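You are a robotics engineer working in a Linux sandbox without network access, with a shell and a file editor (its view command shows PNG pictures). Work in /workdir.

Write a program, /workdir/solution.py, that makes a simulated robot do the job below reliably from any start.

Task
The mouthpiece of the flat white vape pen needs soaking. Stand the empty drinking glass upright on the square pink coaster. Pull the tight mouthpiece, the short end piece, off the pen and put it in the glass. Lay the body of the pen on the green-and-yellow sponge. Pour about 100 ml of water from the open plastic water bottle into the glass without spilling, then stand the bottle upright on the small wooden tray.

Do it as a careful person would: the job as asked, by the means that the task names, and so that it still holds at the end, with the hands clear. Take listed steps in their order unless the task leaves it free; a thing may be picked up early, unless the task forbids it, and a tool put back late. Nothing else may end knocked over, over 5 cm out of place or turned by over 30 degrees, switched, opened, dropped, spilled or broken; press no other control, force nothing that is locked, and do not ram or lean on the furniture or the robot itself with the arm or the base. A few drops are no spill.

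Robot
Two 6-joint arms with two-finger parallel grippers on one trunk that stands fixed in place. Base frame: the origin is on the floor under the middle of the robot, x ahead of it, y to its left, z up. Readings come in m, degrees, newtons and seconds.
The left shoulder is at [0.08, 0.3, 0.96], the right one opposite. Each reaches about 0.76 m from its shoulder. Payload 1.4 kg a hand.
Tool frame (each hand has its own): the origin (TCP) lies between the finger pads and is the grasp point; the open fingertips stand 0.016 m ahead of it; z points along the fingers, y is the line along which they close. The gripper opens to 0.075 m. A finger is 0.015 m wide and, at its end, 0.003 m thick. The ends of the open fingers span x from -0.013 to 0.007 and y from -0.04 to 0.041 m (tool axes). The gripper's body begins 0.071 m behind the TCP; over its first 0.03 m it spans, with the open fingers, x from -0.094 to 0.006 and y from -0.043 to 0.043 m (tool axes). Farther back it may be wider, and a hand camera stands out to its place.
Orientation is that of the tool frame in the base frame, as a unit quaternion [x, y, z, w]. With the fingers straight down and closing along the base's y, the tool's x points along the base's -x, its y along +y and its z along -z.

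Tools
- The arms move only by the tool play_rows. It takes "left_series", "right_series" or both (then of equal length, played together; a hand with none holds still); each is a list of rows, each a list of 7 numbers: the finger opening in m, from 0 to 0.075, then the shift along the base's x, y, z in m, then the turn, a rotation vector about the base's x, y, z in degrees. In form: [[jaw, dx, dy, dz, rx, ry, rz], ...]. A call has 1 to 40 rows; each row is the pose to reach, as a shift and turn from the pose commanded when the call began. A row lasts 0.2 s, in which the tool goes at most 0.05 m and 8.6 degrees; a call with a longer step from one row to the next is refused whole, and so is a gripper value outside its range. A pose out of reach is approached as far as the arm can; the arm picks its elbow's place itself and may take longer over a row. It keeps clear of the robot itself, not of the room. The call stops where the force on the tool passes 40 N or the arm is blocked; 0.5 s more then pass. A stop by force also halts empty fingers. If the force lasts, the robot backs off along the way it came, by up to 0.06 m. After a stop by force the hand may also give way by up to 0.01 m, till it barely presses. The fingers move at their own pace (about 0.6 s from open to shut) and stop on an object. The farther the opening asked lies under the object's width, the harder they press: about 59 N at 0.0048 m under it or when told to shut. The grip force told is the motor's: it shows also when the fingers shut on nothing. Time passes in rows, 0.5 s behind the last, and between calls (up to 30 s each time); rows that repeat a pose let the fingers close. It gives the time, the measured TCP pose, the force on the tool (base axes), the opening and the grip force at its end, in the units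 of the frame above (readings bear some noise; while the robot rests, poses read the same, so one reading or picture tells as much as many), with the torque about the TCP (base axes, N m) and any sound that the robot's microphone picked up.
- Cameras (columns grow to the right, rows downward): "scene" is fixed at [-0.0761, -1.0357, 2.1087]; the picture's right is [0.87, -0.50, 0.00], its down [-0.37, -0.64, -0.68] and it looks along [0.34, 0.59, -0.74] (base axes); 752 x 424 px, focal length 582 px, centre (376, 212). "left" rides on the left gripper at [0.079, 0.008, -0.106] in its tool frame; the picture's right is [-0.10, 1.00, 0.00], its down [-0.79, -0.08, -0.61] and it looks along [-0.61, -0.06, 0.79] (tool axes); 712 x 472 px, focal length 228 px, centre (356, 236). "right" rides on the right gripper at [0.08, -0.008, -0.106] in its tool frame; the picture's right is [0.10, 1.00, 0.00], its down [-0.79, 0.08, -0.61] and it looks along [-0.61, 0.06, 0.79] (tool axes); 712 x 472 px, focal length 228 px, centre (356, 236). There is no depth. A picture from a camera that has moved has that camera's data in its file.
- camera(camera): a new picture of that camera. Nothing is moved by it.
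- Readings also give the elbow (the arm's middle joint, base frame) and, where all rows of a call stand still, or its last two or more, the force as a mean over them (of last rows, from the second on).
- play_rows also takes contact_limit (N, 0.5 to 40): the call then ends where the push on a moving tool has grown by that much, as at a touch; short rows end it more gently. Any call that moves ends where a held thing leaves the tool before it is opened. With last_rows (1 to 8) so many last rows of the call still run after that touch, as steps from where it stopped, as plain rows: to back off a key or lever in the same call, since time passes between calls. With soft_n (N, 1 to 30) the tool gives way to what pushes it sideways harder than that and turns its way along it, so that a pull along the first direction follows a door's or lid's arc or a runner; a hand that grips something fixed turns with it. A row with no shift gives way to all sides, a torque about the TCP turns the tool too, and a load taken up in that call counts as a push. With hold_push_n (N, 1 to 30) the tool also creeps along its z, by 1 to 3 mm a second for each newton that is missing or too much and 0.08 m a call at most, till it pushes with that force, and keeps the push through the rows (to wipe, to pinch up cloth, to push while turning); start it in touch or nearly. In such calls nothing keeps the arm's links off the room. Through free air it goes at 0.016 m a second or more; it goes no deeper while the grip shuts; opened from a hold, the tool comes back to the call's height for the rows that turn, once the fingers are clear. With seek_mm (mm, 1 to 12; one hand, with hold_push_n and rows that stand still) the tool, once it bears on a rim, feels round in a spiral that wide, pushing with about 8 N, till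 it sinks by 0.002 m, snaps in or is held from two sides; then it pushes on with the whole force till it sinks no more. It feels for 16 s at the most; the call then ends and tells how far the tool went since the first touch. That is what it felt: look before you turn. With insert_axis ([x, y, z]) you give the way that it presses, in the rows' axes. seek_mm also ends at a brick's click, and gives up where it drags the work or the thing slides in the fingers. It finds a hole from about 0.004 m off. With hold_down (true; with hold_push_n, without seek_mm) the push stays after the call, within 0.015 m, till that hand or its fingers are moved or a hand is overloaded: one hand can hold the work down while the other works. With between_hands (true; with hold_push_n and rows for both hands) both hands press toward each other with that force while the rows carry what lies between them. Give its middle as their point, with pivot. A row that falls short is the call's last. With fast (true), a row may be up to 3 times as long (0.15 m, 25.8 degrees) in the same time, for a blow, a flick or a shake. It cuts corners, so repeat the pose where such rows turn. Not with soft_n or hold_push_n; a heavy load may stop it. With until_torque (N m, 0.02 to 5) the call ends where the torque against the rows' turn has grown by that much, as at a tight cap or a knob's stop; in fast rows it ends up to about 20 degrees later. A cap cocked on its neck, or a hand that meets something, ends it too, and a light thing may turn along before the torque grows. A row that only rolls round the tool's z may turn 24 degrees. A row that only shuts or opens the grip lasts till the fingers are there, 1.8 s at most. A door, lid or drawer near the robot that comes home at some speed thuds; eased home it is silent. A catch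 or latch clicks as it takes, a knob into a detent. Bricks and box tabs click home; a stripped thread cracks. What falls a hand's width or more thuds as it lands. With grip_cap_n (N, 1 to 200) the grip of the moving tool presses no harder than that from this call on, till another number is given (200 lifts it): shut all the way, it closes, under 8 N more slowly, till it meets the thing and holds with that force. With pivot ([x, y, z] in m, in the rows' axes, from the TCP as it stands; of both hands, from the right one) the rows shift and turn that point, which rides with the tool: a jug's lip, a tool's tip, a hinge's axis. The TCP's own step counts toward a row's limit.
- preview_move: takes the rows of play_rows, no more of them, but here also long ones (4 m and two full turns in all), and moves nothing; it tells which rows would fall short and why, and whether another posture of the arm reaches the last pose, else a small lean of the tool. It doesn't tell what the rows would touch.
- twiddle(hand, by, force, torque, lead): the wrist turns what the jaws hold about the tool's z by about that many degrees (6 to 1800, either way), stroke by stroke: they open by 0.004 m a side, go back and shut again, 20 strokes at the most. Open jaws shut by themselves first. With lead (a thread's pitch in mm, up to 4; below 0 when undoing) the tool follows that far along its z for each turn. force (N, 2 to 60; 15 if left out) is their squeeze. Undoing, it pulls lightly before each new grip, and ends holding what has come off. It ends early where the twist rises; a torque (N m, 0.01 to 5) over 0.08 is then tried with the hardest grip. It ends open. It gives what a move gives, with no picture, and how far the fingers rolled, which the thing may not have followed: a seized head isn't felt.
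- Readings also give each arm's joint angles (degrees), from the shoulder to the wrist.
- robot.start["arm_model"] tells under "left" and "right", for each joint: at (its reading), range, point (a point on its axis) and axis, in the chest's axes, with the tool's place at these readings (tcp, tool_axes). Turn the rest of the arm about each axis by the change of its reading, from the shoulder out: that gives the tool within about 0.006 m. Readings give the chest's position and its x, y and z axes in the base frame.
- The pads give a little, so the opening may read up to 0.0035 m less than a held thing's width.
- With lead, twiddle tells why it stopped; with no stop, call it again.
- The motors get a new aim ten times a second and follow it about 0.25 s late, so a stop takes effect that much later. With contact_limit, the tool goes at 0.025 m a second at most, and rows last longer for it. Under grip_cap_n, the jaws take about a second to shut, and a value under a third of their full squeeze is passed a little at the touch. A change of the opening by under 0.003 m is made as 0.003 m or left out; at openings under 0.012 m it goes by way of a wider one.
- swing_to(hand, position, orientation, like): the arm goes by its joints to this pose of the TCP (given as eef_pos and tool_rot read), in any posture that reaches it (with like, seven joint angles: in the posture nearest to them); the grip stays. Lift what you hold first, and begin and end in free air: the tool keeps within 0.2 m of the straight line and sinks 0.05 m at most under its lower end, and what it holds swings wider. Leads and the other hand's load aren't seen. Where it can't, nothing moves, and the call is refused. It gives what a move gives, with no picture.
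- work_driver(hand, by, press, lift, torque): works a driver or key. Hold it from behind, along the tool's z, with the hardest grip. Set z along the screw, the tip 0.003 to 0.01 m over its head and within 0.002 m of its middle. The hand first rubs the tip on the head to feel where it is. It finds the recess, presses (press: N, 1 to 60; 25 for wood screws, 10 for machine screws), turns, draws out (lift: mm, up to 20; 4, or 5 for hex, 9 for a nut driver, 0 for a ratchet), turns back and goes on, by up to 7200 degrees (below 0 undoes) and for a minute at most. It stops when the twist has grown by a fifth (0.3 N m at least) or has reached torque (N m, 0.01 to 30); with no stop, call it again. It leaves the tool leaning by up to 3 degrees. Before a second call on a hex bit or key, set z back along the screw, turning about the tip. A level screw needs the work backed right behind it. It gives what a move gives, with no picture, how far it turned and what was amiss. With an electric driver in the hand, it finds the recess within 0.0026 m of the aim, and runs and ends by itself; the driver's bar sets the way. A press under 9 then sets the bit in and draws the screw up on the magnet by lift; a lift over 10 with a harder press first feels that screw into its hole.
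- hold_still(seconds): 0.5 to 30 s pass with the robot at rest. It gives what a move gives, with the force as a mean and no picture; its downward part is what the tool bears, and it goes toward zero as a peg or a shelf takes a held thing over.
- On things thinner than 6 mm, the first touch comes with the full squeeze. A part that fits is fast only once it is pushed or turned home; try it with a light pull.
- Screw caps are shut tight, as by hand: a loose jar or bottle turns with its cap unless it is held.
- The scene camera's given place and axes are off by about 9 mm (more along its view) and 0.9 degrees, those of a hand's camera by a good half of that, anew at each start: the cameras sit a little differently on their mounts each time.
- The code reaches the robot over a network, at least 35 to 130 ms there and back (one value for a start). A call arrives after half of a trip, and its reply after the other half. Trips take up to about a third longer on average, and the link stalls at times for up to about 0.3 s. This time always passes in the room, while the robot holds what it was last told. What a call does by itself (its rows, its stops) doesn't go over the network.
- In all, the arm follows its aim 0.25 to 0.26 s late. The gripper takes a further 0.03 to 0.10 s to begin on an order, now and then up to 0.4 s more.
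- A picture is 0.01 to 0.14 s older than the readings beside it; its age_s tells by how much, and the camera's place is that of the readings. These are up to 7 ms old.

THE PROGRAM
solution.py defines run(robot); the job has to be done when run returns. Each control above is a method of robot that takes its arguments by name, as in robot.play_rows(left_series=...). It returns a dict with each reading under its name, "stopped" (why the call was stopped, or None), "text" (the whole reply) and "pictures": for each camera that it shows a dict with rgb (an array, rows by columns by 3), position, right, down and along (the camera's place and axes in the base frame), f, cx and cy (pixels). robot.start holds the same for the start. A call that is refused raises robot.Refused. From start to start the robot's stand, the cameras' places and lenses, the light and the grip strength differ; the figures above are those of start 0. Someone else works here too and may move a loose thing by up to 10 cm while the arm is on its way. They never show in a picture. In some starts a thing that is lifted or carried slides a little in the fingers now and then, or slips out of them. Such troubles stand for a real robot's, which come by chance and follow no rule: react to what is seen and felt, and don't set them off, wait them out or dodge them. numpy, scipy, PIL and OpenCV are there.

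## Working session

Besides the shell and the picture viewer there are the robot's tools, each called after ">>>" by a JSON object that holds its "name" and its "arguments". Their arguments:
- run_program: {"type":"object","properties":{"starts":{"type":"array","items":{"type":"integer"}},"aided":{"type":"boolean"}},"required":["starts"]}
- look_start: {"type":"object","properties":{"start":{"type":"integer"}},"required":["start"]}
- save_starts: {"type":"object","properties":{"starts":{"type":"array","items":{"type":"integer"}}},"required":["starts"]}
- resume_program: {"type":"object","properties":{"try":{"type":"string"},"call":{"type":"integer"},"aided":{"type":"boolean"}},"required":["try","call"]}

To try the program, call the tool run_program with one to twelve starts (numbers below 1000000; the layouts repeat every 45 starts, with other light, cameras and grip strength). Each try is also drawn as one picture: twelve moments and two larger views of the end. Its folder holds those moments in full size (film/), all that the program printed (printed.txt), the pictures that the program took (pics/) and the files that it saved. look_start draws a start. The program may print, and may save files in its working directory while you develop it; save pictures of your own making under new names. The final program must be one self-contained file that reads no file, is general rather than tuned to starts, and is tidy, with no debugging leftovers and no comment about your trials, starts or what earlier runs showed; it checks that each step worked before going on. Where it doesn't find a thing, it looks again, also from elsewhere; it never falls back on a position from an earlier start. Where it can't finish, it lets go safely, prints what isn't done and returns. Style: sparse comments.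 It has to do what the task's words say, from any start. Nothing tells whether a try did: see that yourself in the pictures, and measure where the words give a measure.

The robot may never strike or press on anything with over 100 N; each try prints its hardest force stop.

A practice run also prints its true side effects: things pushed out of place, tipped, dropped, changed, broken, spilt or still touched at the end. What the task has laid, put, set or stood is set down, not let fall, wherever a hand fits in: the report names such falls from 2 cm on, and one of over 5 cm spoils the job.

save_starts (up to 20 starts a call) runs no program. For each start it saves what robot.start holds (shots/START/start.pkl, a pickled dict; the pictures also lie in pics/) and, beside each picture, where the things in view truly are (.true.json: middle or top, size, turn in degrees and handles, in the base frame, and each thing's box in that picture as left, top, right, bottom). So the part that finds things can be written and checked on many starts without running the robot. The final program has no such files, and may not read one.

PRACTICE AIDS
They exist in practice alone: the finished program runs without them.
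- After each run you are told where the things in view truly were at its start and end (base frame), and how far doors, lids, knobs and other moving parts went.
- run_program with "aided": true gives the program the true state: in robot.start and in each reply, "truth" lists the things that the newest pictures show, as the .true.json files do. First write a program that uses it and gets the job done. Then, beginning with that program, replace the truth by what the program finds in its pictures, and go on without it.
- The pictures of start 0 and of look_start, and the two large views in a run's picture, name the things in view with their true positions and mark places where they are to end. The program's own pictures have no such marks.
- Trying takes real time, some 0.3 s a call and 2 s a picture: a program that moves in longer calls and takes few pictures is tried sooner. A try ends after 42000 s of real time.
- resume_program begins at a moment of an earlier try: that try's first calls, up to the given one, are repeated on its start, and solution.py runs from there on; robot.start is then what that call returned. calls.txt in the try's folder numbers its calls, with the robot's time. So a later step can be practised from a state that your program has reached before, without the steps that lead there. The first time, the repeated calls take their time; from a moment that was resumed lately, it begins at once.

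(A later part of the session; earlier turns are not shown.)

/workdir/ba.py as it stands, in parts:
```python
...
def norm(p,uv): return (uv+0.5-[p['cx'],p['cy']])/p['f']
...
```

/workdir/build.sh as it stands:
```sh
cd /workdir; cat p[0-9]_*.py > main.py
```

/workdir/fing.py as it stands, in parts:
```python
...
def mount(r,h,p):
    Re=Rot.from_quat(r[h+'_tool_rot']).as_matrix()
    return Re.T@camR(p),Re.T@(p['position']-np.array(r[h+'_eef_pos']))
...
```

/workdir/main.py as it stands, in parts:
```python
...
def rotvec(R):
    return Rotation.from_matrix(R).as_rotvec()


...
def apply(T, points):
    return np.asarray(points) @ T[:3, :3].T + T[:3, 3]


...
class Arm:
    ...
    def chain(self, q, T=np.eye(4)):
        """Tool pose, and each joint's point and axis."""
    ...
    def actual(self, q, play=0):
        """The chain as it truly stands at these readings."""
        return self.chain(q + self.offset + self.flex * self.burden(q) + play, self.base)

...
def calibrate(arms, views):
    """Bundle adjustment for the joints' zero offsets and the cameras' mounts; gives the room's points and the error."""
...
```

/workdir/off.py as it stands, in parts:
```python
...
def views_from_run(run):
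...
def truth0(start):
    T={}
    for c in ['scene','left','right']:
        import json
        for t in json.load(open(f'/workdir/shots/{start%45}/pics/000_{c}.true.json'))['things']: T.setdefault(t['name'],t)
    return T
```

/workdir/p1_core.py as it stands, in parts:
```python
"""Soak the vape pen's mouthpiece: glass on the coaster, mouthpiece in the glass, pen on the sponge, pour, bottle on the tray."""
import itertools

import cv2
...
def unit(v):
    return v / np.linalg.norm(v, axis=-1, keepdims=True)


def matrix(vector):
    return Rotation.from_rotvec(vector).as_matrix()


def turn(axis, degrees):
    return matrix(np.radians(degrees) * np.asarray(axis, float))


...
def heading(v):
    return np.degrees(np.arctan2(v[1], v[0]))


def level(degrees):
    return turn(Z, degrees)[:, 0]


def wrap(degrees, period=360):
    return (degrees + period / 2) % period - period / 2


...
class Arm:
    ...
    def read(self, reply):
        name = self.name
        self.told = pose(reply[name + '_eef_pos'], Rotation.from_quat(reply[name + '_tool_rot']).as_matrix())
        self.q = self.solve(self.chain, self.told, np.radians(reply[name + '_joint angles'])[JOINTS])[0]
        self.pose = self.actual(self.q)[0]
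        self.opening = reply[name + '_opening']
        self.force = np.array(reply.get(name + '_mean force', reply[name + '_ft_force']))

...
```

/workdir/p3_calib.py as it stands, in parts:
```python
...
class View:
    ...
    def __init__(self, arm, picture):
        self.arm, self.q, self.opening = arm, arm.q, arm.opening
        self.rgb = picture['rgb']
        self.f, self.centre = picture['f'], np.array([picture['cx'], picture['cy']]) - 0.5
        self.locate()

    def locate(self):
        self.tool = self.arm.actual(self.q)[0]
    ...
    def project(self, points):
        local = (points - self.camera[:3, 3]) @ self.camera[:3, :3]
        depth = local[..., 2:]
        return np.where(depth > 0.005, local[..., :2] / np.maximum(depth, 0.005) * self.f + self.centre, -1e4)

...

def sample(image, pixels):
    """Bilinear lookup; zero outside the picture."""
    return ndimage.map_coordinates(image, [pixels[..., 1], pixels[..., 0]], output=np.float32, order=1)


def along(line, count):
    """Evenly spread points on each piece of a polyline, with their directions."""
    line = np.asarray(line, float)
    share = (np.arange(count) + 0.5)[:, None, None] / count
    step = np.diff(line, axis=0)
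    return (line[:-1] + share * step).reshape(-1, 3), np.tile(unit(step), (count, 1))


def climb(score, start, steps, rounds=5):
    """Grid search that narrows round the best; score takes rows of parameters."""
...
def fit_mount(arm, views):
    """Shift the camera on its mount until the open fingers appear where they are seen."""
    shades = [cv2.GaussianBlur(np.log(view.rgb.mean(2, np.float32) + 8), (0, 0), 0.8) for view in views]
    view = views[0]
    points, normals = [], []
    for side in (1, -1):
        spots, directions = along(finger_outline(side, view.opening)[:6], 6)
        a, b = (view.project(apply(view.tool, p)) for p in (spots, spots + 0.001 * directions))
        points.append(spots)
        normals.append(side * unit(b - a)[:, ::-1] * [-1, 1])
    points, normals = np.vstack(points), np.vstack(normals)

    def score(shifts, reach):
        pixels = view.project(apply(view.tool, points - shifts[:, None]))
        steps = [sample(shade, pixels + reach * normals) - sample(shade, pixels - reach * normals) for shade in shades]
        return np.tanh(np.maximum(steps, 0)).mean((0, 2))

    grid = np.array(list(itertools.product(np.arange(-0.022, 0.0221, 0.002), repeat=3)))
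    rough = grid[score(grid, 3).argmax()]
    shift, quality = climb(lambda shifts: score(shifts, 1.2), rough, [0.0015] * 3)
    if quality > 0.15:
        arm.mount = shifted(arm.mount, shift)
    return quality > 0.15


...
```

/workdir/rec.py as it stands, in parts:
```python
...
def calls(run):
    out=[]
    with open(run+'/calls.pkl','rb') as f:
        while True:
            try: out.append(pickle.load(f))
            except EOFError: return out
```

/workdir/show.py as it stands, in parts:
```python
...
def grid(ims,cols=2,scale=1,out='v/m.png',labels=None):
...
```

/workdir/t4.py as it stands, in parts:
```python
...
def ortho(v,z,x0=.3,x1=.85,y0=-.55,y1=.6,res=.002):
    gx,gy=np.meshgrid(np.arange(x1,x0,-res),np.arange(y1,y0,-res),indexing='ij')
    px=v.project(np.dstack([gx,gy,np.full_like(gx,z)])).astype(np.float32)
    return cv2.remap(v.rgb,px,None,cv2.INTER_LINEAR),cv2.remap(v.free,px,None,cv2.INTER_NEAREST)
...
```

View /workdir/v/m.png

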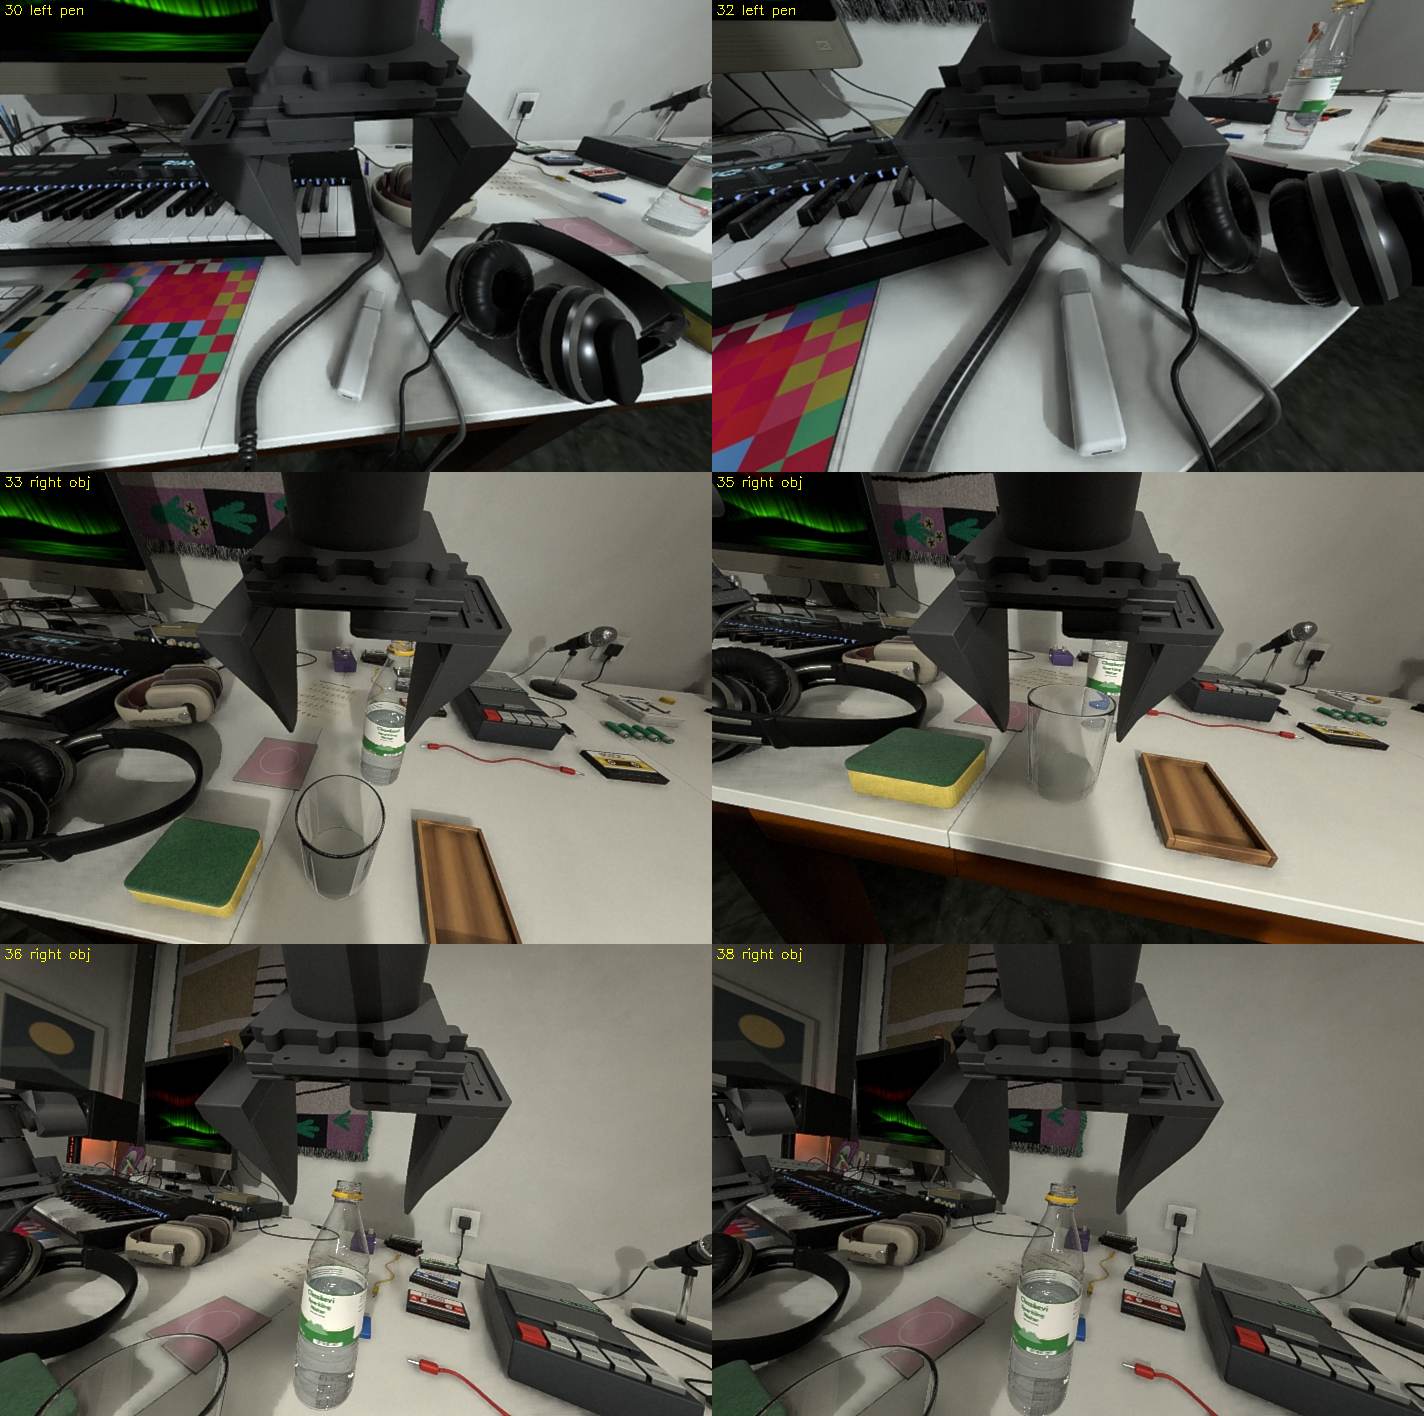

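>>> {"name": "run_program", "arguments": {"starts": [2,3,14,23]}}

```text
start 2: the program ran to its end; ended at 21 s after 26 calls; force stops 0; side effects: none; picture: runs/010_start2/film.png
truly, at the start (base frame, m): drinking glass middle [0.48, -0.17, 0.796], turned -90.0 degrees; coaster middle [0.61, -0.05, 0.752], turned -90.0 degrees; vape pen middle [0.459, 0.332, 0.756], turned 68.0 degrees; vape mouthpiece middle [0.509, 0.312, 0.756], turned 68.0 degrees; sponge middle [0.45, -0.04, 0.766]; water bottle middle [0.62, -0.21, 0.856], turned -90.0 degrees; wooden tray middle [0.48, -0.3, 0.756], turned 0.0 degrees; end of the coiled cable middle [0.396, 0.418, 0.756], turned -79.0 degrees; studio headphones middle [0.482, 0.145, 0.792], turned -66.0 degrees; headphone cable middle [0.393, 0.35, 0.655]; B5 piano key middle [0.655, 0.356, 0.792], turned to -0.0 degrees (shut 0.0, open 3.0); C6 piano key middle [0.664, 0.335, 0.792], turned to -0.0 degrees (shut 0.0, open 3.0); A5 piano key middle [0.656, 0.381, 0.792], turned to -0.0 degrees (shut 0.0, open 3.0); G5 piano key middle [0.657, 0.407, 0.792], turned to -0.0 degrees (shut 0.0, open 3.0); F5 piano key middle [0.657, 0.432, 0.792], turned to -0.0 degrees (shut 0.0, open 3.0); A sharp 5 piano key middle [0.692, 0.366, 0.798], turned to -0.0 degrees (shut 0.0, open 3.0)
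truly, at the end (base frame, m): drinking glass middle [0.48, -0.17, 0.796], turned -90.0 degrees; coaster middle [0.61, -0.05, 0.752], turned -90.0 degrees; vape pen middle [0.459, 0.332, 0.756], turned 68.0 degrees; vape mouthpiece middle [0.509, 0.312, 0.756], turned 68.0 degrees; sponge middle [0.45, -0.04, 0.766]; water bottle middle [0.62, -0.21, 0.856], turned -90.0 degrees; wooden tray middle [0.48, -0.3, 0.756], turned 0.0 degrees; studio headphones middle [0.482, 0.145, 0.792], turned -66.0 degrees; end of the coiled cable middle [0.396, 0.418, 0.756], turned -79.0 degrees; B5 piano key middle [0.655, 0.356, 0.792], turned to -0.0 degrees (shut 0.0, open 3.0); C6 piano key middle [0.664, 0.335, 0.792], turned to -0.0 degrees (shut 0.0, open 3.0); A5 piano key middle [0.656, 0.381, 0.792], turned to -0.0 degrees (shut 0.0, open 3.0); G5 piano key middle [0.657, 0.407, 0.792], turned to -0.0 degrees (shut 0.0, open 3.0); A sharp 5 piano key middle [0.692, 0.366, 0.798], turned to -0.0 degrees (shut 0.0, open 3.0); F5 piano key middle [0.657, 0.432, 0.792], turned to -0.0 degrees (shut 0.0, open 3.0); G sharp 5 piano key middle [0.693, 0.393, 0.798], turned to -0.0 degrees (shut 0.0, open 3.0)
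truly, parts that move: B5 piano key turns from 0 (shut) to 3 (open) degrees: -0 at the start, -0 to -0 on the way, -0 at the end; C6 piano key turns from 0 (shut) to 3 (open) degrees: -0 at the start, -0 to -0 on the way, -0 at the end; A5 piano key turns from 0 (shut) to 3 (open) degrees: -0 at the start, -0 to -0 on the way, -0 at the end; G5 piano key turns from 0 (shut) to 3 (open) degrees: -0 at the start, -0 to -0 on the way, -0 at the end; F5 piano key turns from 0 (shut) to 3 (open) degrees: -0 at the start, -0 to -0 on the way, -0 at the end; A sharp 5 piano key turns from 0 (shut) to 3 (open) degrees: -0 at the start, -0 to -0 on the way, -0 at the end; E5 piano key turns from 0 (shut) to 3 (open) degrees: -0 at the start, -0 to -0 on the way, -0 at the end; D5 piano key turns from 0 (shut) to 3 (open) degrees: -0 at the start, -0 to -0 on the way, -0 at the end

start 3: the program ran to its end; ended at 20 s after 26 calls; force stops 0; side effects: none; picture: runs/010_start3/film.png
truly, at the start (base frame, m): drinking glass middle [0.48, -0.22, 0.796], turned -90.0 degrees; coaster middle [0.61, -0.1, 0.752], turned -90.0 degrees; vape pen middle [0.459, 0.282, 0.756], turned 68.0 degrees; vape mouthpiece middle [0.509, 0.262, 0.756], turned 68.0 degrees; sponge middle [0.45, -0.09, 0.766]; water bottle middle [0.62, -0.26, 0.856], turned -90.0 degrees; wooden tray middle [0.48, -0.35, 0.756], turned 0.0 degrees; end of the coiled cable middle [0.396, 0.368, 0.756], turned -79.0 degrees; studio headphones middle [0.482, 0.095, 0.792], turned -66.0 degrees; headphone cable middle [0.393, 0.3, 0.655]; B5 piano key middle [0.655, 0.306, 0.792], turned to -0.0 degrees (shut 0.0, open 3.0); A5 piano key middle [0.656, 0.331, 0.792], turned to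 -0.0 degrees (shut 0.0, open 3.0); G5 piano key middle [0.657, 0.357, 0.792], turned to -0.0 degrees (shut 0.0, open 3.0); C6 piano key middle [0.664, 0.285, 0.792], turned to -0.0 degrees (shut 0.0, open 3.0); F5 piano key middle [0.657, 0.382, 0.792], turned to -0.0 degrees (shut 0.0, open 3.0); chequered mouse pad middle [0.534, 0.522, 0.751], turned -91.0 degrees
truly, at the end (base frame, m): drinking glass middle [0.48, -0.22, 0.796], turned -90.0 degrees; coaster middle [0.61, -0.1, 0.752], turned -90.0 degrees; vape pen middle [0.459, 0.282, 0.756], turned 68.0 degrees; vape mouthpiece middle [0.509, 0.262, 0.756], turned 68.0 degrees; sponge middle [0.45, -0.09, 0.766]; water bottle middle [0.62, -0.26, 0.856], turned -90.0 degrees; wooden tray middle [0.48, -0.35, 0.756], turned 0.0 degrees; end of the coiled cable middle [0.396, 0.368, 0.756], turned -79.0 degrees; studio headphones middle [0.482, 0.095, 0.792], turned -66.0 degrees; B5 piano key middle [0.655, 0.306, 0.792], turned to -0.0 degrees (shut 0.0, open 3.0); A5 piano key middle [0.656, 0.331, 0.792], turned to -0.0 degrees (shut 0.0, open 3.0); C6 piano key middle [0.664, 0.285, 0.792], turned to -0.0 degrees (shut 0.0, open 3.0); G5 piano key middle [0.657, 0.357, 0.792], turned to -0.0 degrees (shut 0.0, open 3.0); F5 piano key middle [0.657, 0.382, 0.792], turned to -0.0 degrees (shut 0.0, open 3.0); E5 piano key middle [0.659, 0.401, 0.792], turned to -0.0 degrees (shut 0.0, open 3.0); A sharp 5 piano key middle [0.692, 0.316, 0.798], turned to -0.0 degrees (shut 0.0, open 3.0)
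truly, parts that move: B5 piano key turns from 0 (shut) to 3 (open) degrees: -0 at the start, -0 to -0 on the way, -0 at the end; A5 piano key turns from 0 (shut) to 3 (open) degrees: -0 at the start, -0 to -0 on the way, -0 at the end; G5 piano key turns from 0 (shut) to 3 (open) degrees: -0 at the start, -0 to -0 on the way, -0 at the end; C6 piano key turns from 0 (shut) to 3 (open) degrees: -0 at the start, -0 to -0 on the way, -0 at the end; F5 piano key turns from 0 (shut) to 3 (open) degrees: -0 at the start, -0 to -0 on the way, -0 at the end; E5 piano key turns from 0 (shut) to 3 (open) degrees: -0 at the start, -0 to -0 on the way, -0 at the end; D5 piano key turns from 0 (shut) to 3 (open) degrees: -0 at the start, -0 to -0 on the way, -0 at the end; menu mouse button slides from 0 (shut) to 1 (open) mm: -0 at the start, -0 to -0 on the way, -0 at the end

start 14: the program ran to its end; ended at 19 s after 26 calls; force stops 0; side effects: none; picture: runs/010_start14/film.png
truly, at the start (base frame, m): drinking glass middle [0.48, -0.17, 0.796], turned -90.0 degrees; coaster middle [0.61, -0.05, 0.752], turned -90.0 degrees; vape pen middle [0.459, 0.332, 0.756], turned 68.0 degrees; vape mouthpiece middle [0.509, 0.312, 0.756], turned 68.0 degrees; sponge middle [0.45, -0.04, 0.766]; water bottle middle [0.62, -0.21, 0.856], turned -90.0 degrees; wooden tray middle [0.48, -0.3, 0.756], turned 0.0 degrees; end of the coiled cable middle [0.396, 0.418, 0.756], turned -79.0 degrees; studio headphones middle [0.482, 0.145, 0.792], turned -66.0 degrees; headphone cable middle [0.393, 0.35, 0.655]; B5 piano key middle [0.655, 0.356, 0.792], turned to -0.0 degrees (shut 0.0, open 3.0); C6 piano key middle [0.664, 0.335, 0.792], turned to -0.0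 degrees (shut 0.0, open 3.0); A5 piano key middle [0.656, 0.381, 0.792], turned to -0.0 degrees (shut 0.0, open 3.0); G5 piano key middle [0.657, 0.407, 0.792], turned to -0.0 degrees (shut 0.0, open 3.0); F5 piano key middle [0.657, 0.432, 0.792], turned to -0.0 degrees (shut 0.0, open 3.0); coiled headphone cable middle [0.684, 0.325, 0.758]
truly, at the end (base frame, m): drinking glass middle [0.48, -0.17, 0.796], turned -90.0 degrees; coaster middle [0.61, -0.05, 0.752], turned -90.0 degrees; vape pen middle [0.459, 0.332, 0.756], turned 68.0 degrees; vape mouthpiece middle [0.509, 0.312, 0.756], turned 68.0 degrees; sponge middle [0.45, -0.04, 0.766]; water bottle middle [0.62, -0.21, 0.856], turned -90.0 degrees; wooden tray middle [0.48, -0.3, 0.756], turned 0.0 degrees; studio headphones middle [0.482, 0.145, 0.792], turned -66.0 degrees; end of the coiled cable middle [0.396, 0.418, 0.756], turned -79.0 degrees; B5 piano key middle [0.655, 0.356, 0.792], turned to -0.0 degrees (shut 0.0, open 3.0); C6 piano key middle [0.664, 0.335, 0.792], turned to -0.0 degrees (shut 0.0, open 3.0); A5 piano key middle [0.656, 0.381, 0.792], turned to -0.0 degrees (shut 0.0, open 3.0); G5 piano key middle [0.657, 0.407, 0.792], turned to -0.0 degrees (shut 0.0, open 3.0); F5 piano key middle [0.657, 0.432, 0.792], turned to -0.0 degrees (shut 0.0, open 3.0); A sharp 5 piano key middle [0.692, 0.366, 0.798], turned to -0.0 degrees (shut 0.0, open 3.0); headphone cable middle [0.393, 0.35, 0.655]
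truly, parts that move: B5 piano key turns from 0 (shut) to 3 (open) degrees: -0 at the start, -0 to -0 on the way, -0 at the end; C6 piano key turns from 0 (shut) to 3 (open) degrees: -0 at the start, -0 to -0 on the way, -0 at the end; A5 piano key turns from 0 (shut) to 3 (open) degrees: -0 at the start, -0 to -0 on the way, -0 at the end; G5 piano key turns from 0 (shut) to 3 (open) degrees: -0 at the start, -0 to -0 on the way, -0 at the end; F5 piano key turns from 0 (shut) to 3 (open) degrees: -0 at the start, -0 to -0 on the way, -0 at the end; A sharp 5 piano key turns from 0 (shut) to 3 (open) degrees: -0 at the start, -0 to -0 on the way, -0 at the end; E5 piano key turns from 0 (shut) to 3 (open) degrees: -0 at the start, -0 to -0 on the way, -0 at the end; D5 piano key turns from 0 (shut) to 3 (open) degrees: -0 at the start, -0 to -0 on the way, -0 at the end

start 23: the program ran to its end; ended at 21 s after 26 calls; force stops 0; side effects: none; picture: runs/010_start23/film.png
truly, at the start (base frame, m): drinking glass middle [0.48, -0.22, 0.796], turned -90.0 degrees; coaster middle [0.61, -0.1, 0.752], turned -90.0 degrees; vape pen middle [0.459, 0.282, 0.756], turned 68.0 degrees; vape mouthpiece middle [0.509, 0.262, 0.756], turned 68.0 degrees; sponge middle [0.45, -0.09, 0.766]; water bottle middle [0.62, -0.26, 0.856], turned -90.0 degrees; wooden tray middle [0.48, -0.35, 0.756], turned 0.0 degrees; end of the coiled cable middle [0.396, 0.368, 0.756], turned -79.0 degrees; studio headphones middle [0.482, 0.095, 0.792], turned -66.0 degrees; headphone cable middle [0.393, 0.3, 0.655]; B5 piano key middle [0.655, 0.306, 0.792], turned to -0.0 degrees (shut 0.0, open 3.0); A5 piano key middle [0.656, 0.331, 0.792], turned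 to -0.0 degrees (shut 0.0, open 3.0); G5 piano key middle [0.657, 0.357, 0.792], turned to -0.0 degrees (shut 0.0, open 3.0); C6 piano key middle [0.664, 0.285, 0.792], turned to -0.0 degrees (shut 0.0, open 3.0); F5 piano key middle [0.657, 0.382, 0.792], turned to -0.0 degrees (shut 0.0, open 3.0); chequered mouse pad middle [0.534, 0.522, 0.751], turned -91.0 degrees
truly, at the end (base frame, m): drinking glass middle [0.48, -0.22, 0.796], turned -90.0 degrees; coaster middle [0.61, -0.1, 0.752], turned -90.0 degrees; vape pen middle [0.459, 0.282, 0.756], turned 68.0 degrees; vape mouthpiece middle [0.509, 0.262, 0.756], turned 68.0 degrees; sponge middle [0.45, -0.09, 0.766]; water bottle middle [0.62, -0.26, 0.856], turned -90.0 degrees; wooden tray middle [0.48, -0.35, 0.756], turned 0.0 degrees; end of the coiled cable middle [0.396, 0.368, 0.756], turned -79.0 degrees; studio headphones middle [0.482, 0.095, 0.792], turned -66.0 degrees; B5 piano key middle [0.655, 0.306, 0.792], turned to -0.0 degrees (shut 0.0, open 3.0); A5 piano key middle [0.656, 0.331, 0.792], turned to -0.0 degrees (shut 0.0, open 3.0); C6 piano key middle [0.664, 0.285, 0.792], turned to -0.0 degrees (shut 0.0, open 3.0); G5 piano key middle [0.657, 0.357, 0.792], turned to -0.0 degrees (shut 0.0, open 3.0); F5 piano key middle [0.657, 0.382, 0.792], turned to -0.0 degrees (shut 0.0, open 3.0); E5 piano key middle [0.659, 0.401, 0.792], turned to -0.0 degrees (shut 0.0, open 3.0); A sharp 5 piano key middle [0.692, 0.316, 0.798], turned to -0.0 degrees (shut 0.0, open 3.0)
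truly, parts that move: B5 piano key turns from 0 (shut) to 3 (open) degrees: -0 at the start, -0 to -0 on the way, -0 at the end; A5 piano key turns from 0 (shut) to 3 (open) degrees: -0 at the start, -0 to -0 on the way, -0 at the end; G5 piano key turns from 0 (shut) to 3 (open) degrees: -0 at the start, -0 to -0 on the way, -0 at the end; C6 piano key turns from 0 (shut) to 3 (open) degrees: -0 at the start, -0 to -0 on the way, -0 at the end; F5 piano key turns from 0 (shut) to 3 (open) degrees: -0 at the start, -0 to -0 on the way, -0 at the end; E5 piano key turns from 0 (shut) to 3 (open) degrees: -0 at the start, -0 to -0 on the way, -0 at the end; D5 piano key turns from 0 (shut) to 3 (open) degrees: -0 at the start, -0 to -0 on the way, -0 at the end; menu mouse button slides from 0 (shut) to 1 (open) mm: -0 at the start, -0 to -0 on the way, -0 at the end
```

```bash
cd /workdir && cat > cache.py <<'E'
from off import *; import glob,sys,os
RUNS=sorted(glob.glob('runs/009_*')+glob.glob('runs/010_*'))
def load(run): return pickle.load(open(run+'/cal.pkl','rb'))
if __name__=='__main__':
  for run in RUNS:
    arms,V,C=views_from_run(run); P,e=m.calibrate(arms,V); pickle.dump((arms,V,P),open(run+'/cal.pkl','wb'))
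    k=(np.abs(P[:,2]-0.75)<0.04)&(P[:,0]<0.95); h,b=np.histogram(P[k,2],np.arange(.71,.79,.001)); z=b[np.convolve(h,[1,1,1],'same').argmax()]+.0005
    print(run,len(P),round(e,3),round(z,4))
E
python cache.py; cat > t6.py <<'E'
from cache import *; from t4 import ortho; from show import grid
ims=[]
for run in RUNS:
    arms,V,P=load(run)
    k=(np.abs(P[:,2]-0.75)<0.04)&(P[:,0]<0.95); h,b=np.histogram(P[k,2],np.arange(.71,.79,.001)); z=b[np.convolve(h,[1,1,1],'same').argmax()]+.0005
    T=truth0(int(run.split('start')[1])); x,y,_=T['vape pen']['centre']
    for v in V:
        g=v.rgb.astype(np.float32); s=g.sum(2); k=(s>np.percentile(s,70))&(g.max(2)<250); w=np.median(g[k],0); v.rgb=np.clip(g/w*180,0,255).astype(np.uint8)
    O=[ortho(v,z+.012,x-.1,x+.12,y-.11,y+.11,.001) for v in V if v.arm.name=='left']; I=np.ma.masked_array([o[0] for o in O],[np.dstack([o[1]==0]*3) for o in O]); ims.append(np.ma.median(I,0).filled(0).astype(np.uint8))
grid(ims,cols=5,scale=1.3)
E
python t6.py
```

```text
runs/009_start0 265 0.263 0.7475
runs/009_start1 147 0.266 0.7435
runs/009_start11 159 0.264 0.7505
runs/009_start37 157 0.255 0.7485
runs/009_start6 144 0.264 0.7545
runs/009_start7 180 0.227 0.7475
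runs/010_start14 244 0.23 0.7505
runs/010_start2 179 0.249 0.7565
runs/010_start23 197 0.266 0.7525
runs/010_start3 198 0.253 0.7455
```

View /workdir/v/m.png

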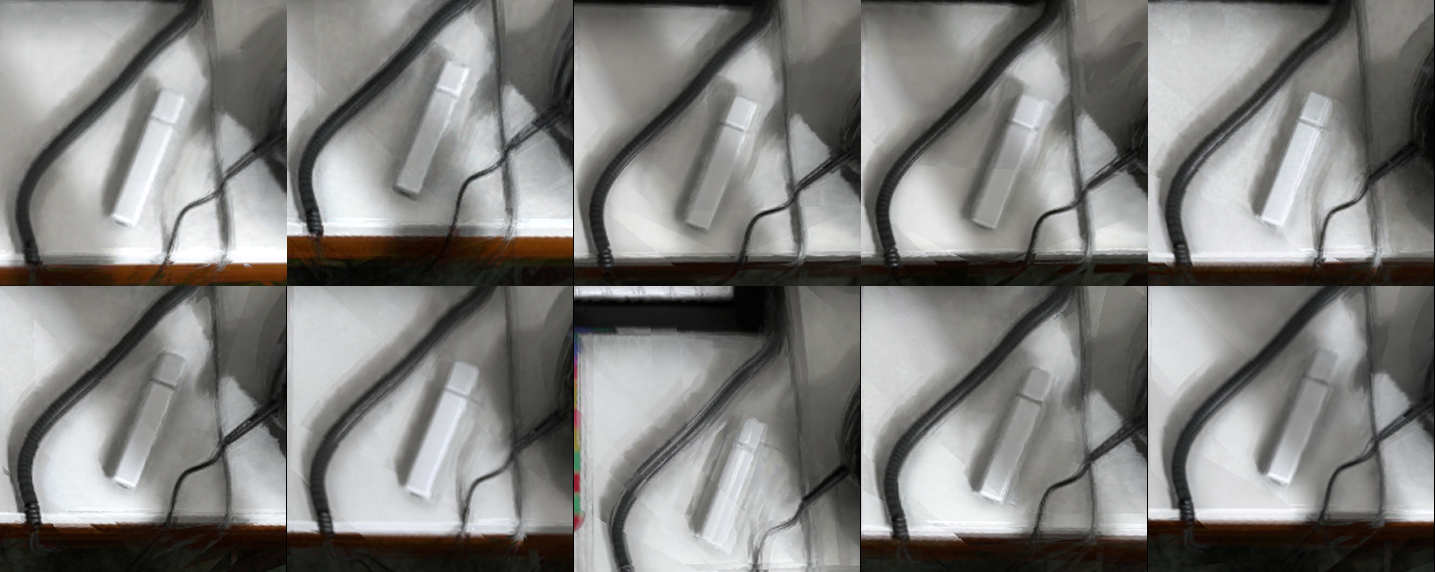

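```bash
cd /workdir && cat > t7.py <<'E'
from cache import *; from t4 import ortho; from show import grid
for run in RUNS[6:]:
    arms,V,P=load(run); M0=[m.Arm(a.name,rec.calls(run)[0][3]).mount for a in arms]
    print(run)
    for a,M in zip(arms,M0):
        print('   ',np.degrees(a.offset),'fl',np.degrees(a.flex[1:5]),'m',(1000*(a.mount@m.inv(M))[:3,3]).round(),np.degrees(m.rotvec((a.mount@m.inv(M))[:3,:3])),'b',(1000*(m.apply(a.base,a.points[0])-a.points[0])).round(), 'home',(1000*(a.actual(a.home)[0]-a.chain(a.home)[0])[:3,3]).round())
    k=(P[:,0]<0.95);print(np.histogram(P[k,2],np.arange(.73,.81,.002))[0])
ims=[]
for run in RUNS:
    arms,V,P=load(run)
    k=(np.abs(P[:,2]-0.75)<0.04)&(P[:,0]<0.95); h,b=np.histogram(P[k,2],np.arange(.71,.79,.001)); z=b[np.convolve(h,[1,1,1],'same').argmax()]+.0005
    T=truth0(int(run.split('start')[1])); x,y,_=T['vape pen']['centre']
    for v in V:
        g=cv2.GaussianBlur(v.rgb.astype(np.float32),(0,0),1)+4; s=g.sum(2); k=(s>np.percentile(s,70))&(g.max(2)<250); w=np.median(g[k],0); c=np.log(g/w); v.rgb=np.clip(128+1200*(c[...,2]-(c[...,0]+c[...,1])/2),0,255).astype(np.uint8)[...,None].repeat(3,2)
    O=[ortho(v,z+.012,x-.1,x+.12,y-.11,y+.11,.001) for v in V if v.arm.name=='left']; I=np.ma.masked_array([o[0] for o in O],[np.dstack([o[1]==0]*3) for o in O]); ims.append(np.ma.median(I,0).filled(0).astype(np.uint8))
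grid(ims,cols=5,scale=1.3)
E
python t7.py
```

```text
runs/010_start14
    [ 0.19  0.16 -1.29 -3.02 -0.96  1.7 ] fl [0.02 0.15 0.15 0.17] m [ 3. -2.  3.] [ 0.11 -0.14 -0.11] b [-14.   2.   2.] home [ 1. -3. -0.]
    [ 0.01 -0.65 -0.06  0.33  1.19  3.38] fl [0.07 0.08 0.11 0.14] m [-0. -5. -4.] [ 0.69  0.32 -0.04] b [-1. -1.  4.] home [-4. -2.  4.]
[ 0  0  1  0  0  1  0  1  2  5 15  6  7  5  5  5  5  5  1  1  0  0  3  0  1  1  1  1  1  2  4  3  3  8  2  4  5  2  2  5]
runs/010_start2
    [-0.67  0.05 -0.06  5.61 -1.06 -2.25] fl [0.02 0.15 0.21 0.17] m [-0. -2.  3.] [0.18 0.17 0.06] b [-4. -9. -9.] home [-32.  -7.  -8.]
    [-0.83  0.85 -0.66  0.34 -0.42 -3.87] fl [0.01 0.19 0.04 0.13] m [-10.   3.   4.] [-0.98  0.18 -0.11] b [ 1. 10. 11.] home [-3.  4.  6.]
[ 0  0  1  7  4  7  5  5  8  5  9  2  4 10  3  6  2  0  3  0  0  1  1  2  4  1  5  3  2  2  3  7  4  1  1  2  1  3  1  4]
runs/010_start23
    [ 1.29 -0.18 -1.26  2.8   2.25  0.43] fl [0.04 0.09 0.07 0.19] m [-2. -3. -2.] [0.03 0.09 0.19] b [ 6. -2. -4.] home [-1. -3.  1.]
    [-0.96  0.4  -0.61  0.51 -1.14 -1.19] fl [0.04 0.08 0.07 0.15] m [4. 1. 8.] [-0.03  0.67  0.07] b [-9. -4.  5.] home [-11.  -8.   2.]
[ 0  0  0  0  0  0  0  4  6  8 17 15 12  6  4  2  2  0  0  0  0  0  0  0  0  1  2  3  2  3  3  0  7  4  5  3  3  6  1  0]
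runs/010_start3
    [ 0.46 -0.01 -0.07 -6.99 -1.42 -0.44] fl [0.01 0.15 0.17 0.19] m [ 3.  1. -4.] [-0.05 -0.02  0.05] b [-13.   4.   2.] home [12. -2. -5.]
    [ 0.23  0.89 -0.98 -0.47  1.83 -2.65] fl [0.03 0.07 0.13 0.15] m [  3.  -5. -10.] [ 0.11  0.15 -0.04] b [ 6. -1.  1.] home [10. -7. -3.]
[ 1  0  1  0  1  1  6 14 14  5  7 12  5  2  0  2  1  1  0  0  0  0  1  1  2  1  1  0  1  3  2  3  3  3  4  1  1  4  0  1]
```

View /workdir/v/m.png

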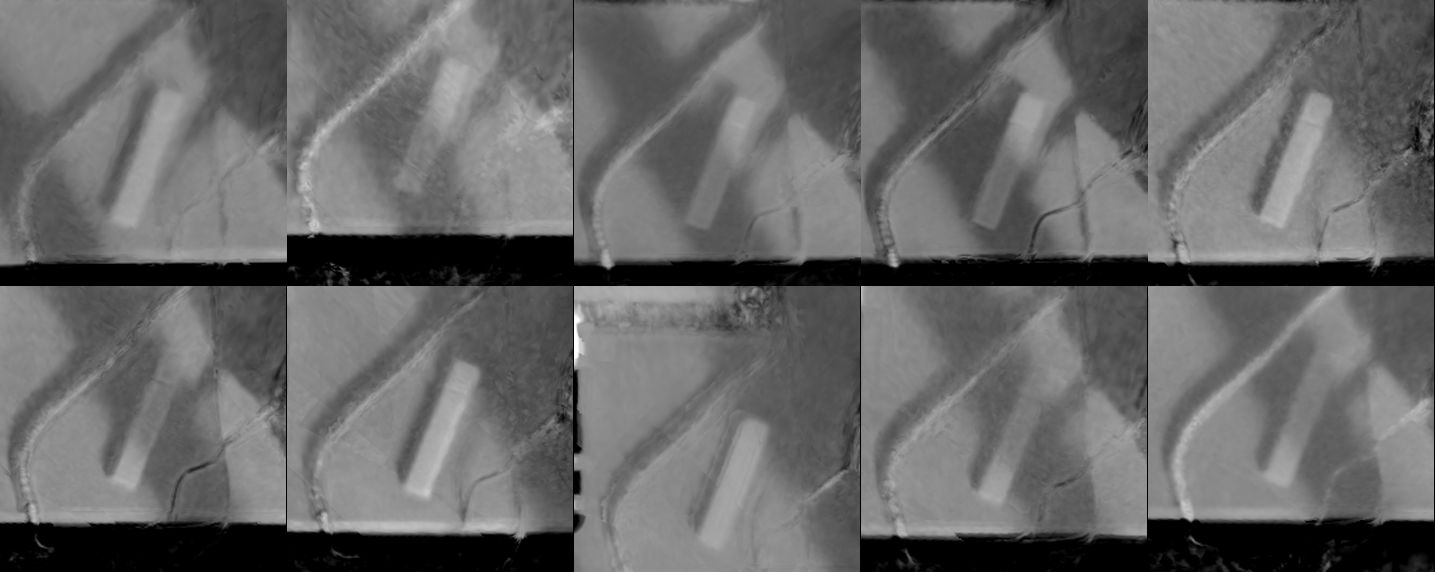

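```bash
cd /workdir && cat > t8.py <<'E'
import json,cv2,numpy as np
np.set_printoptions(precision=2,suppress=True,linewidth=170)
D={}
for s in range(60):
  for c in('right','left'):
    im=cv2.imread(f'shots/{s}/pics/000_{c}.png')[...,::-1]; g=cv2.GaussianBlur(im.astype(np.float32),(0,0),.7)+6; t=g.sum(2); k=(t>np.percentile(t,70))&(g.max(2)<250); w=np.median(g[k],0); L=np.log(g/w)
    D.setdefault('white',[]).append(w)
    for t in json.load(open(f'shots/{s}/pics/000_{c}.true.json'))['things']:
        if t['name'] in('coaster','sponge','wooden tray','water bottle'):
            l,tp,r,b=t['box']
            if l<2 or r>709 or tp<2 or b>469: continue
            P=L[tp:b,l:r].reshape(-1,3); F=np.c_[P[:,0]-P[:,1],P[:,2]-P[:,1],P.mean(1)]
            if t['name']=='coaster': k=F[:,0]>np.percentile(F[:,0],70)
            if t['name']=='sponge': k=F[:,0]<np.percentile(F[:,0],35)
            if t['name']=='wooden tray': k=F[:,0]>np.percentile(F[:,0],50)
            if t['name']=='water bottle': k=F[:,1]<np.percentile(F[:,1],.5)
            D.setdefault(t['name'],[]).append(np.median(F[k],0))
for n,v in D.items(): print(n,len(v),'\n',np.percentile(v,[0,10,50,90,100],axis=0).T)
E
python t8.py
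```

```text
Traceback (most recent call last):
  File "/workdir/t8.py", line 10, in <module>
    l,tp,r,b=t['box']
             ~^^^^^^^
KeyError: 'box'
```

```bash
cd /workdir && sed -i "s/if t\['name'\] in('coaster'/if 'box' in t and t['name'] in('coaster'/" t8.py && python t8.py 2>&1 | grep -v Warn
```

```text
white 120 
 [[125.85 144.04 166.3  198.23 223.99]
 [123.64 142.81 164.29 193.33 219.92]
 [112.07 132.18 156.59 180.97 204.2 ]]
coaster 108 
 [[ 0.06  0.14  0.19  0.21  0.25]
 [-0.01  0.02  0.07  0.08  0.09]
 [-1.14 -0.51 -0.32 -0.02  0.07]]
sponge 87 
 [[-0.48 -0.39 -0.35 -0.27 -0.23]
 [-0.33 -0.28 -0.23 -0.16 -0.14]
 [-1.63 -1.28 -1.   -0.53 -0.43]]
water bottle 50 
 [[-0.73 -0.71 -0.68 -0.45  0.01]
 [-0.63 -0.61 -0.58 -0.42 -0.01]
 [-1.33 -1.22 -0.78 -0.69 -0.43]]
wooden tray 60 
 [[ 0.23  0.28  0.31  0.32  0.33]
 [-0.39 -0.38 -0.37 -0.34 -0.27]
 [-0.88 -0.87 -0.77 -0.65 -0.6 ]]
```

```bash
cd /workdir && python - <<'E'
s=open('p3_calib.py').read()
s=s.replace('''        self.locate()

    def locate(self):''','''        smooth = cv2.GaussianBlur(self.rgb.astype(np.float32), (0, 0), 0.6) + 6
        bright = smooth.sum(2)
        logs = np.log(smooth / np.median(smooth[bright >= np.percentile(bright, 70)], 0))
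        self.shade, self.tint = logs.mean(2), (logs[..., 0] - logs[..., 1]) + 1j * (logs[..., 2] - logs[..., 1])
        self.locate()

    def locate(self):''')
s=s.replace("    shades = [cv2.GaussianBlur(np.log(view.rgb.mean(2, np.float32) + 8), (0, 0), 0.8) for view in views]\n","")
s=s.replace("steps = [sample(shade, pixels + reach * normals) - sample(shade, pixels - reach * normals) for shade in shades]","steps = [sample(v.shade, pixels + reach * normals) - sample(v.shade, pixels - reach * normals) for v in views]")
a=s.index("def sample("); b=s.index("def along(")
s=s[:a]+'''def sample(image, pixels):
    """Bilinear lookup; zero outside the picture."""
    flat = pixels.astype(np.float32).reshape(-1, pixels.shape[-2], 2)
    return cv2.remap(image, flat, None, cv2.INTER_LINEAR).reshape(pixels.shape[:-1])


'''+s[b:]
open('p3_calib.py','w').write(s)
s=open('p1_core.py').read()
s=s.replace("import itertools\n","import itertools\n")
open('p1_core.py','w').write(s)
E
cat > p4_find.py <<'E'


# ---------------------------------------------------------------- things

def coloured(hue, strength):
    def cue(view):
        off = np.angle(view.tint * np.exp(-1j * np.radians(hue)), deg=True)
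        return (np.minimum(np.abs(view.tint) / strength, 1) * np.exp(-(off / 28) ** 2) * (view.shade > -2.1)).astype(np.float32)
    return cue


def thin_lines(view):
    return np.tanh(cv2.morphologyEx(view.shade, cv2.MORPH_BLACKHAT, np.ones((5, 5), np.uint8)) / 0.25)


def circle(radius, z=0, count=36):
    angles = np.linspace(0, 2 * np.pi, count, endpoint=False)
    return np.c_[radius * np.cos(angles), radius * np.sin(angles), np.full(count, z)]


def rectangle(back, front, width, margin, count=8):
    """Pairs of points just inside and outside a rectangle's sides."""
    corners = np.array([(back, -width / 2, 0), (front, -width / 2, 0), (front, width / 2, 0), (back, width / 2, 0)])
    pairs = []
    for a, b in zip(corners, np.roll(corners, -1, 0)):
        spots = a + np.linspace(0.15, 0.85, count)[:, None] * (b - a)
        inward = np.cross(Z, unit(b - a))
        pairs.append(np.stack([spots + margin * inward, spots - margin * inward], 1))
    return np.concatenate(pairs)


class Thing:
    """How a thing looks: pairs of points round a level face of it, with its cue stronger at the first of each pair."""

    def __init__(self, name, height, cue, pairs, period, least, respond=lambda step: step):
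        self.name, self.height, self.cue, self.pairs = name, height, cue, pairs
        self.period, self.least, self.respond = period, least, respond

    def search(self, views, centre, reach, step=0.002):
        """The likeliest place on a level map round centre, as x, y, z, heading."""
        pairs = self.pairs(1.6)
        pad = int(np.linalg.norm(pairs, axis=2).max() / step) + 2
        size = 2 * np.round(np.array(reach) / step).astype(int) + 1
        xs, ys = (c + step * (np.arange(n + 2 * pad) - n // 2 - pad) for c, n in zip(centre, size))
        grid = np.stack(np.meshgrid(xs, ys, centre[2] + self.height, indexing='ij'), -1)[:, :, 0]
        total, weight = 0, 1e-6
        for view in views:
            pixels = view.project(grid)
            seen = sample(view.free, pixels) / np.square(grid - view.camera[:3, 3]).sum(2) ** 1.5
            total, weight = total + seen * sample(self.cue(view), pixels), weight + seen
        chart = np.where(weight > 1e-3, total / weight, np.nan).astype(np.float32)
        best = (-np.inf, None)
        for angle in np.arange(0, self.period or 1, 5):
            cells = pad + np.round(pairs @ turn(Z, angle).T / step).astype(int)[..., :2]
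            score = 0
            for (a, b), (c, d) in cells:
                score = score + np.nan_to_num(self.respond(chart[a:a + size[0], b:b + size[1]] - chart[c:c + size[0], d:d + size[1]]))
            i, j = np.unravel_index(score.argmax(), score.shape)
            if score[i, j] > best[0]:
                best = score[i, j], [xs[i + pad], ys[j + pad], centre[2], angle]
        self.dbg = chart, best[0] / len(pairs)
        return best[1]

    def fit(self, views, start, steps):
        """Refine x, y, z and heading; gives them and how well they match."""
        pairs = self.pairs(1) + self.height * Z
        cues = [self.cue(view) for view in views]

        def score(trials):
            turns = matrix(np.radians(trials[:, 3:]) * Z)
            points = pairs.reshape(-1, 3) @ turns.transpose(0, 2, 1) + trials[:, None, :3]
            total, weight = 0, 0
            for view, cue in zip(views, cues):
                pixels = view.project(points)
                values, seen = sample(cue, pixels), sample(view.free, pixels)
                seen = seen[:, ::2] * seen[:, 1::2] / np.square(start[:3] - view.camera[:3, 3]).sum()
                total, weight = total + seen * self.respond(values[:, ::2] - values[:, 1::2]), weight + seen
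            return (total / np.maximum(weight, 1e-6)).mean(1)

        return climb(score, start, steps)


def rim(radius, margin):
    return np.concatenate([np.stack([circle(radius), circle(radius + side * margin)], 1) for side in (1, -1)])


def pen_pairs(scale):
    seam = [[(side * 0.003 * scale, y, 0), (0, y, 0)] for side in (1, -1) for y in np.linspace(-0.007, 0.007, 4)]
    return np.concatenate([rectangle(-0.083, 0.025, 0.021, 0.002 * scale, 12)[np.r_[:12, 13:24:3, 24:36, 37:48:3]], seam])


COASTER = Thing('coaster', 0.004, coloured(20, 0.15), lambda s: rectangle(-0.05, 0.05, 0.1, 0.002 * s), 90, 0.3)
SPONGE = Thing('sponge', 0.032, coloured(213, 0.3), lambda s: rectangle(-0.045, 0.045, 0.06, 0.002 * s), 180, 0.3)
TRAY = Thing('tray', 0.012, coloured(-52, 0.4), lambda s: rectangle(-0.06, 0.06, 0.08, 0.002 * s), 180, 0.3)
GLASS = Thing('glass', 0.091, thin_lines, lambda s: rim(0.0385, 0.003 * s), 0, 0.15)
BOTTLE = Thing('bottle', 0.198, coloured(-72, 0.8), lambda s: rim(0.016, 0.004 * s), 0, 0.15)
PEN = Thing('pen', 0.011, lambda view: view.shade, pen_pairs, 360, 0.3, lambda step: np.tanh(step / 0.08) / (1 + (step / 0.6) ** 4))
E
sh build.sh; python cache.py >/dev/null; cat > t9.py <<'E'
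from cache import *; import time; from show import grid
TH=[(m.COASTER,'coaster'),(m.SPONGE,'sponge'),(m.TRAY,'wooden tray'),(m.GLASS,'drinking glass'),(m.BOTTLE,'water bottle'),(m.PEN,'vape pen')]
def tru(T,n):
    c=np.array(T[n]['centre'][:2]); return c+(.0415*m.level(-22)[:2] if n=='vape pen' else 0)
if __name__=='__main__':
 ims=[]
 for run in RUNS:
    arms,V,P=load(run); T=truth0(int(run.split('start')[1])); out=''; t=time.time()
    for th,n in TH:
        s=th.search(V,[.58,0,.75],[.25,.55]); 
        if run==RUNS[0]: c=np.nan_to_num(th.dbg[0]); ims.append(np.uint8(255*(c-c.min())/np.ptp(c))[::-1,::-1])
        p,q=th.fit(V,np.array(s),[.002,.002,.003,2 if th.period else 0])
        out+='| %s %3.0f %3.0f %3.0f %4.0f q%.2f/%.2f '%(n[:3],*(1000*(p[:2]-tru(T,n))),1000*(p[2]-.75),m.wrap(p[3],min(90,th.period or 90)),q,th.dbg[1])
    print(run[9:],out,round(time.time()-t))
 grid(ims,cols=2,scale=1)
E
python t9.py
```

```text
start0 | coa -67 585  -4   -1 q0.39/0.50 | spo  -9   4  -1    1 q0.52/0.75 | woo  -7   5  -3    1 q0.55/0.79 | dri  -6   4   0    0 q0.38/0.47 | wat -327   9   4    0 q0.09/0.19 | vap -12   3  -3  -22 q0.71/0.88  29
start1 | coa -44 591  -9   -1 q0.41/0.46 | spo  10   5  -8    0 q0.41/0.44 | woo  12   5 -12    1 q0.52/0.62 | dri  14   4  -9    0 q0.37/0.16 | wat -336 -260  -0    0 q0.07/0.17 | vap 165 -149  11   17 q0.42/0.78  29
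start11 | coa -70 583  -4   -1 q0.45/0.51 | spo -12   3   1    1 q0.51/0.76 | woo -12   5  -1    0 q0.66/0.86 | dri -10   4  -0    0 q0.62/0.68 | wat -10   5  -0    0 q0.17/0.35 | vap -14   2  -3  -20 q0.75/0.89  28
start37 | coa -71 584  -6   -1 q0.45/0.51 | spo -12   2   1    1 q0.50/0.76 | woo -11   5   1    1 q0.65/0.84 | dri  -9   3   1    0 q0.68/0.67 | wat  -7   3  -1    0 q0.15/0.30 | vap -14   2  -5  -20 q0.74/0.85  29
start6 | coa -66 585  -2   -1 q0.40/0.52 | spo -10   2   0    1 q0.40/0.61 | woo -12   1  -3    0 q0.57/0.81 | dri -10   1   0    0 q0.42/0.47 | wat  -7   1  -1    0 q0.10/0.20 | vap -10   4  -2  -21 q0.72/0.86  29
start7 | coa -48 586  -7   -1 q0.46/0.51 | spo   4   4  -3    1 q0.45/0.64 | woo   5   4  -6    0 q0.62/0.83 | dri   7   4  -4    0 q0.59/0.45 | wat   9   3  -4    0 q0.14/0.21 | vap   6   4  -6  -21 q0.59/0.81  28
start14 | coa -51 575  -1   -2 q0.41/0.53 | spo  -5  -2   1    0 q0.45/0.69 | woo  -6  -3   1   -0 q0.59/0.81 | dri  -3  -3   2    0 q0.48/0.41 | wat -274 -65  -0    0 q0.07/0.15 | vap   3  -3  -2  -22 q0.79/0.84  29
start2 | coa -79 590  -9   -1 q0.40/0.44 | spo -17   6  -7    1 q0.43/0.56 | woo -14   2  -1    2 q0.56/0.79 | dri -14   2   2    0 q0.32/0.33 | wat  -9   4   0    0 q0.11/0.21 | vap -22  10  -9  -21 q0.77/0.88  29
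start23 | coa -54 577  -2   -2 q0.41/0.52 | spo -10  -4  -1   -0 q0.44/0.67 | woo -13  -5  -5   -0 q0.60/0.82 | dri  -8  -6  -2    0 q0.43/0.48 | wat  -6  -9  -2    0 q0.13/0.25 | vap  -3  -4  -3  -22 q0.59/0.82  28
start3 | coa -41 575  -8   -2 q0.45/0.50 | spo   7  -5  -5    0 q0.46/0.58 | woo   7  -6  -7   -0 q0.62/0.81 | dri  10  -6  -5    0 q0.53/0.35 | wat  11  -8  -5    0 q0.13/0.17 | vap  11  -6  -7  -21 q0.61/0.81  29
```

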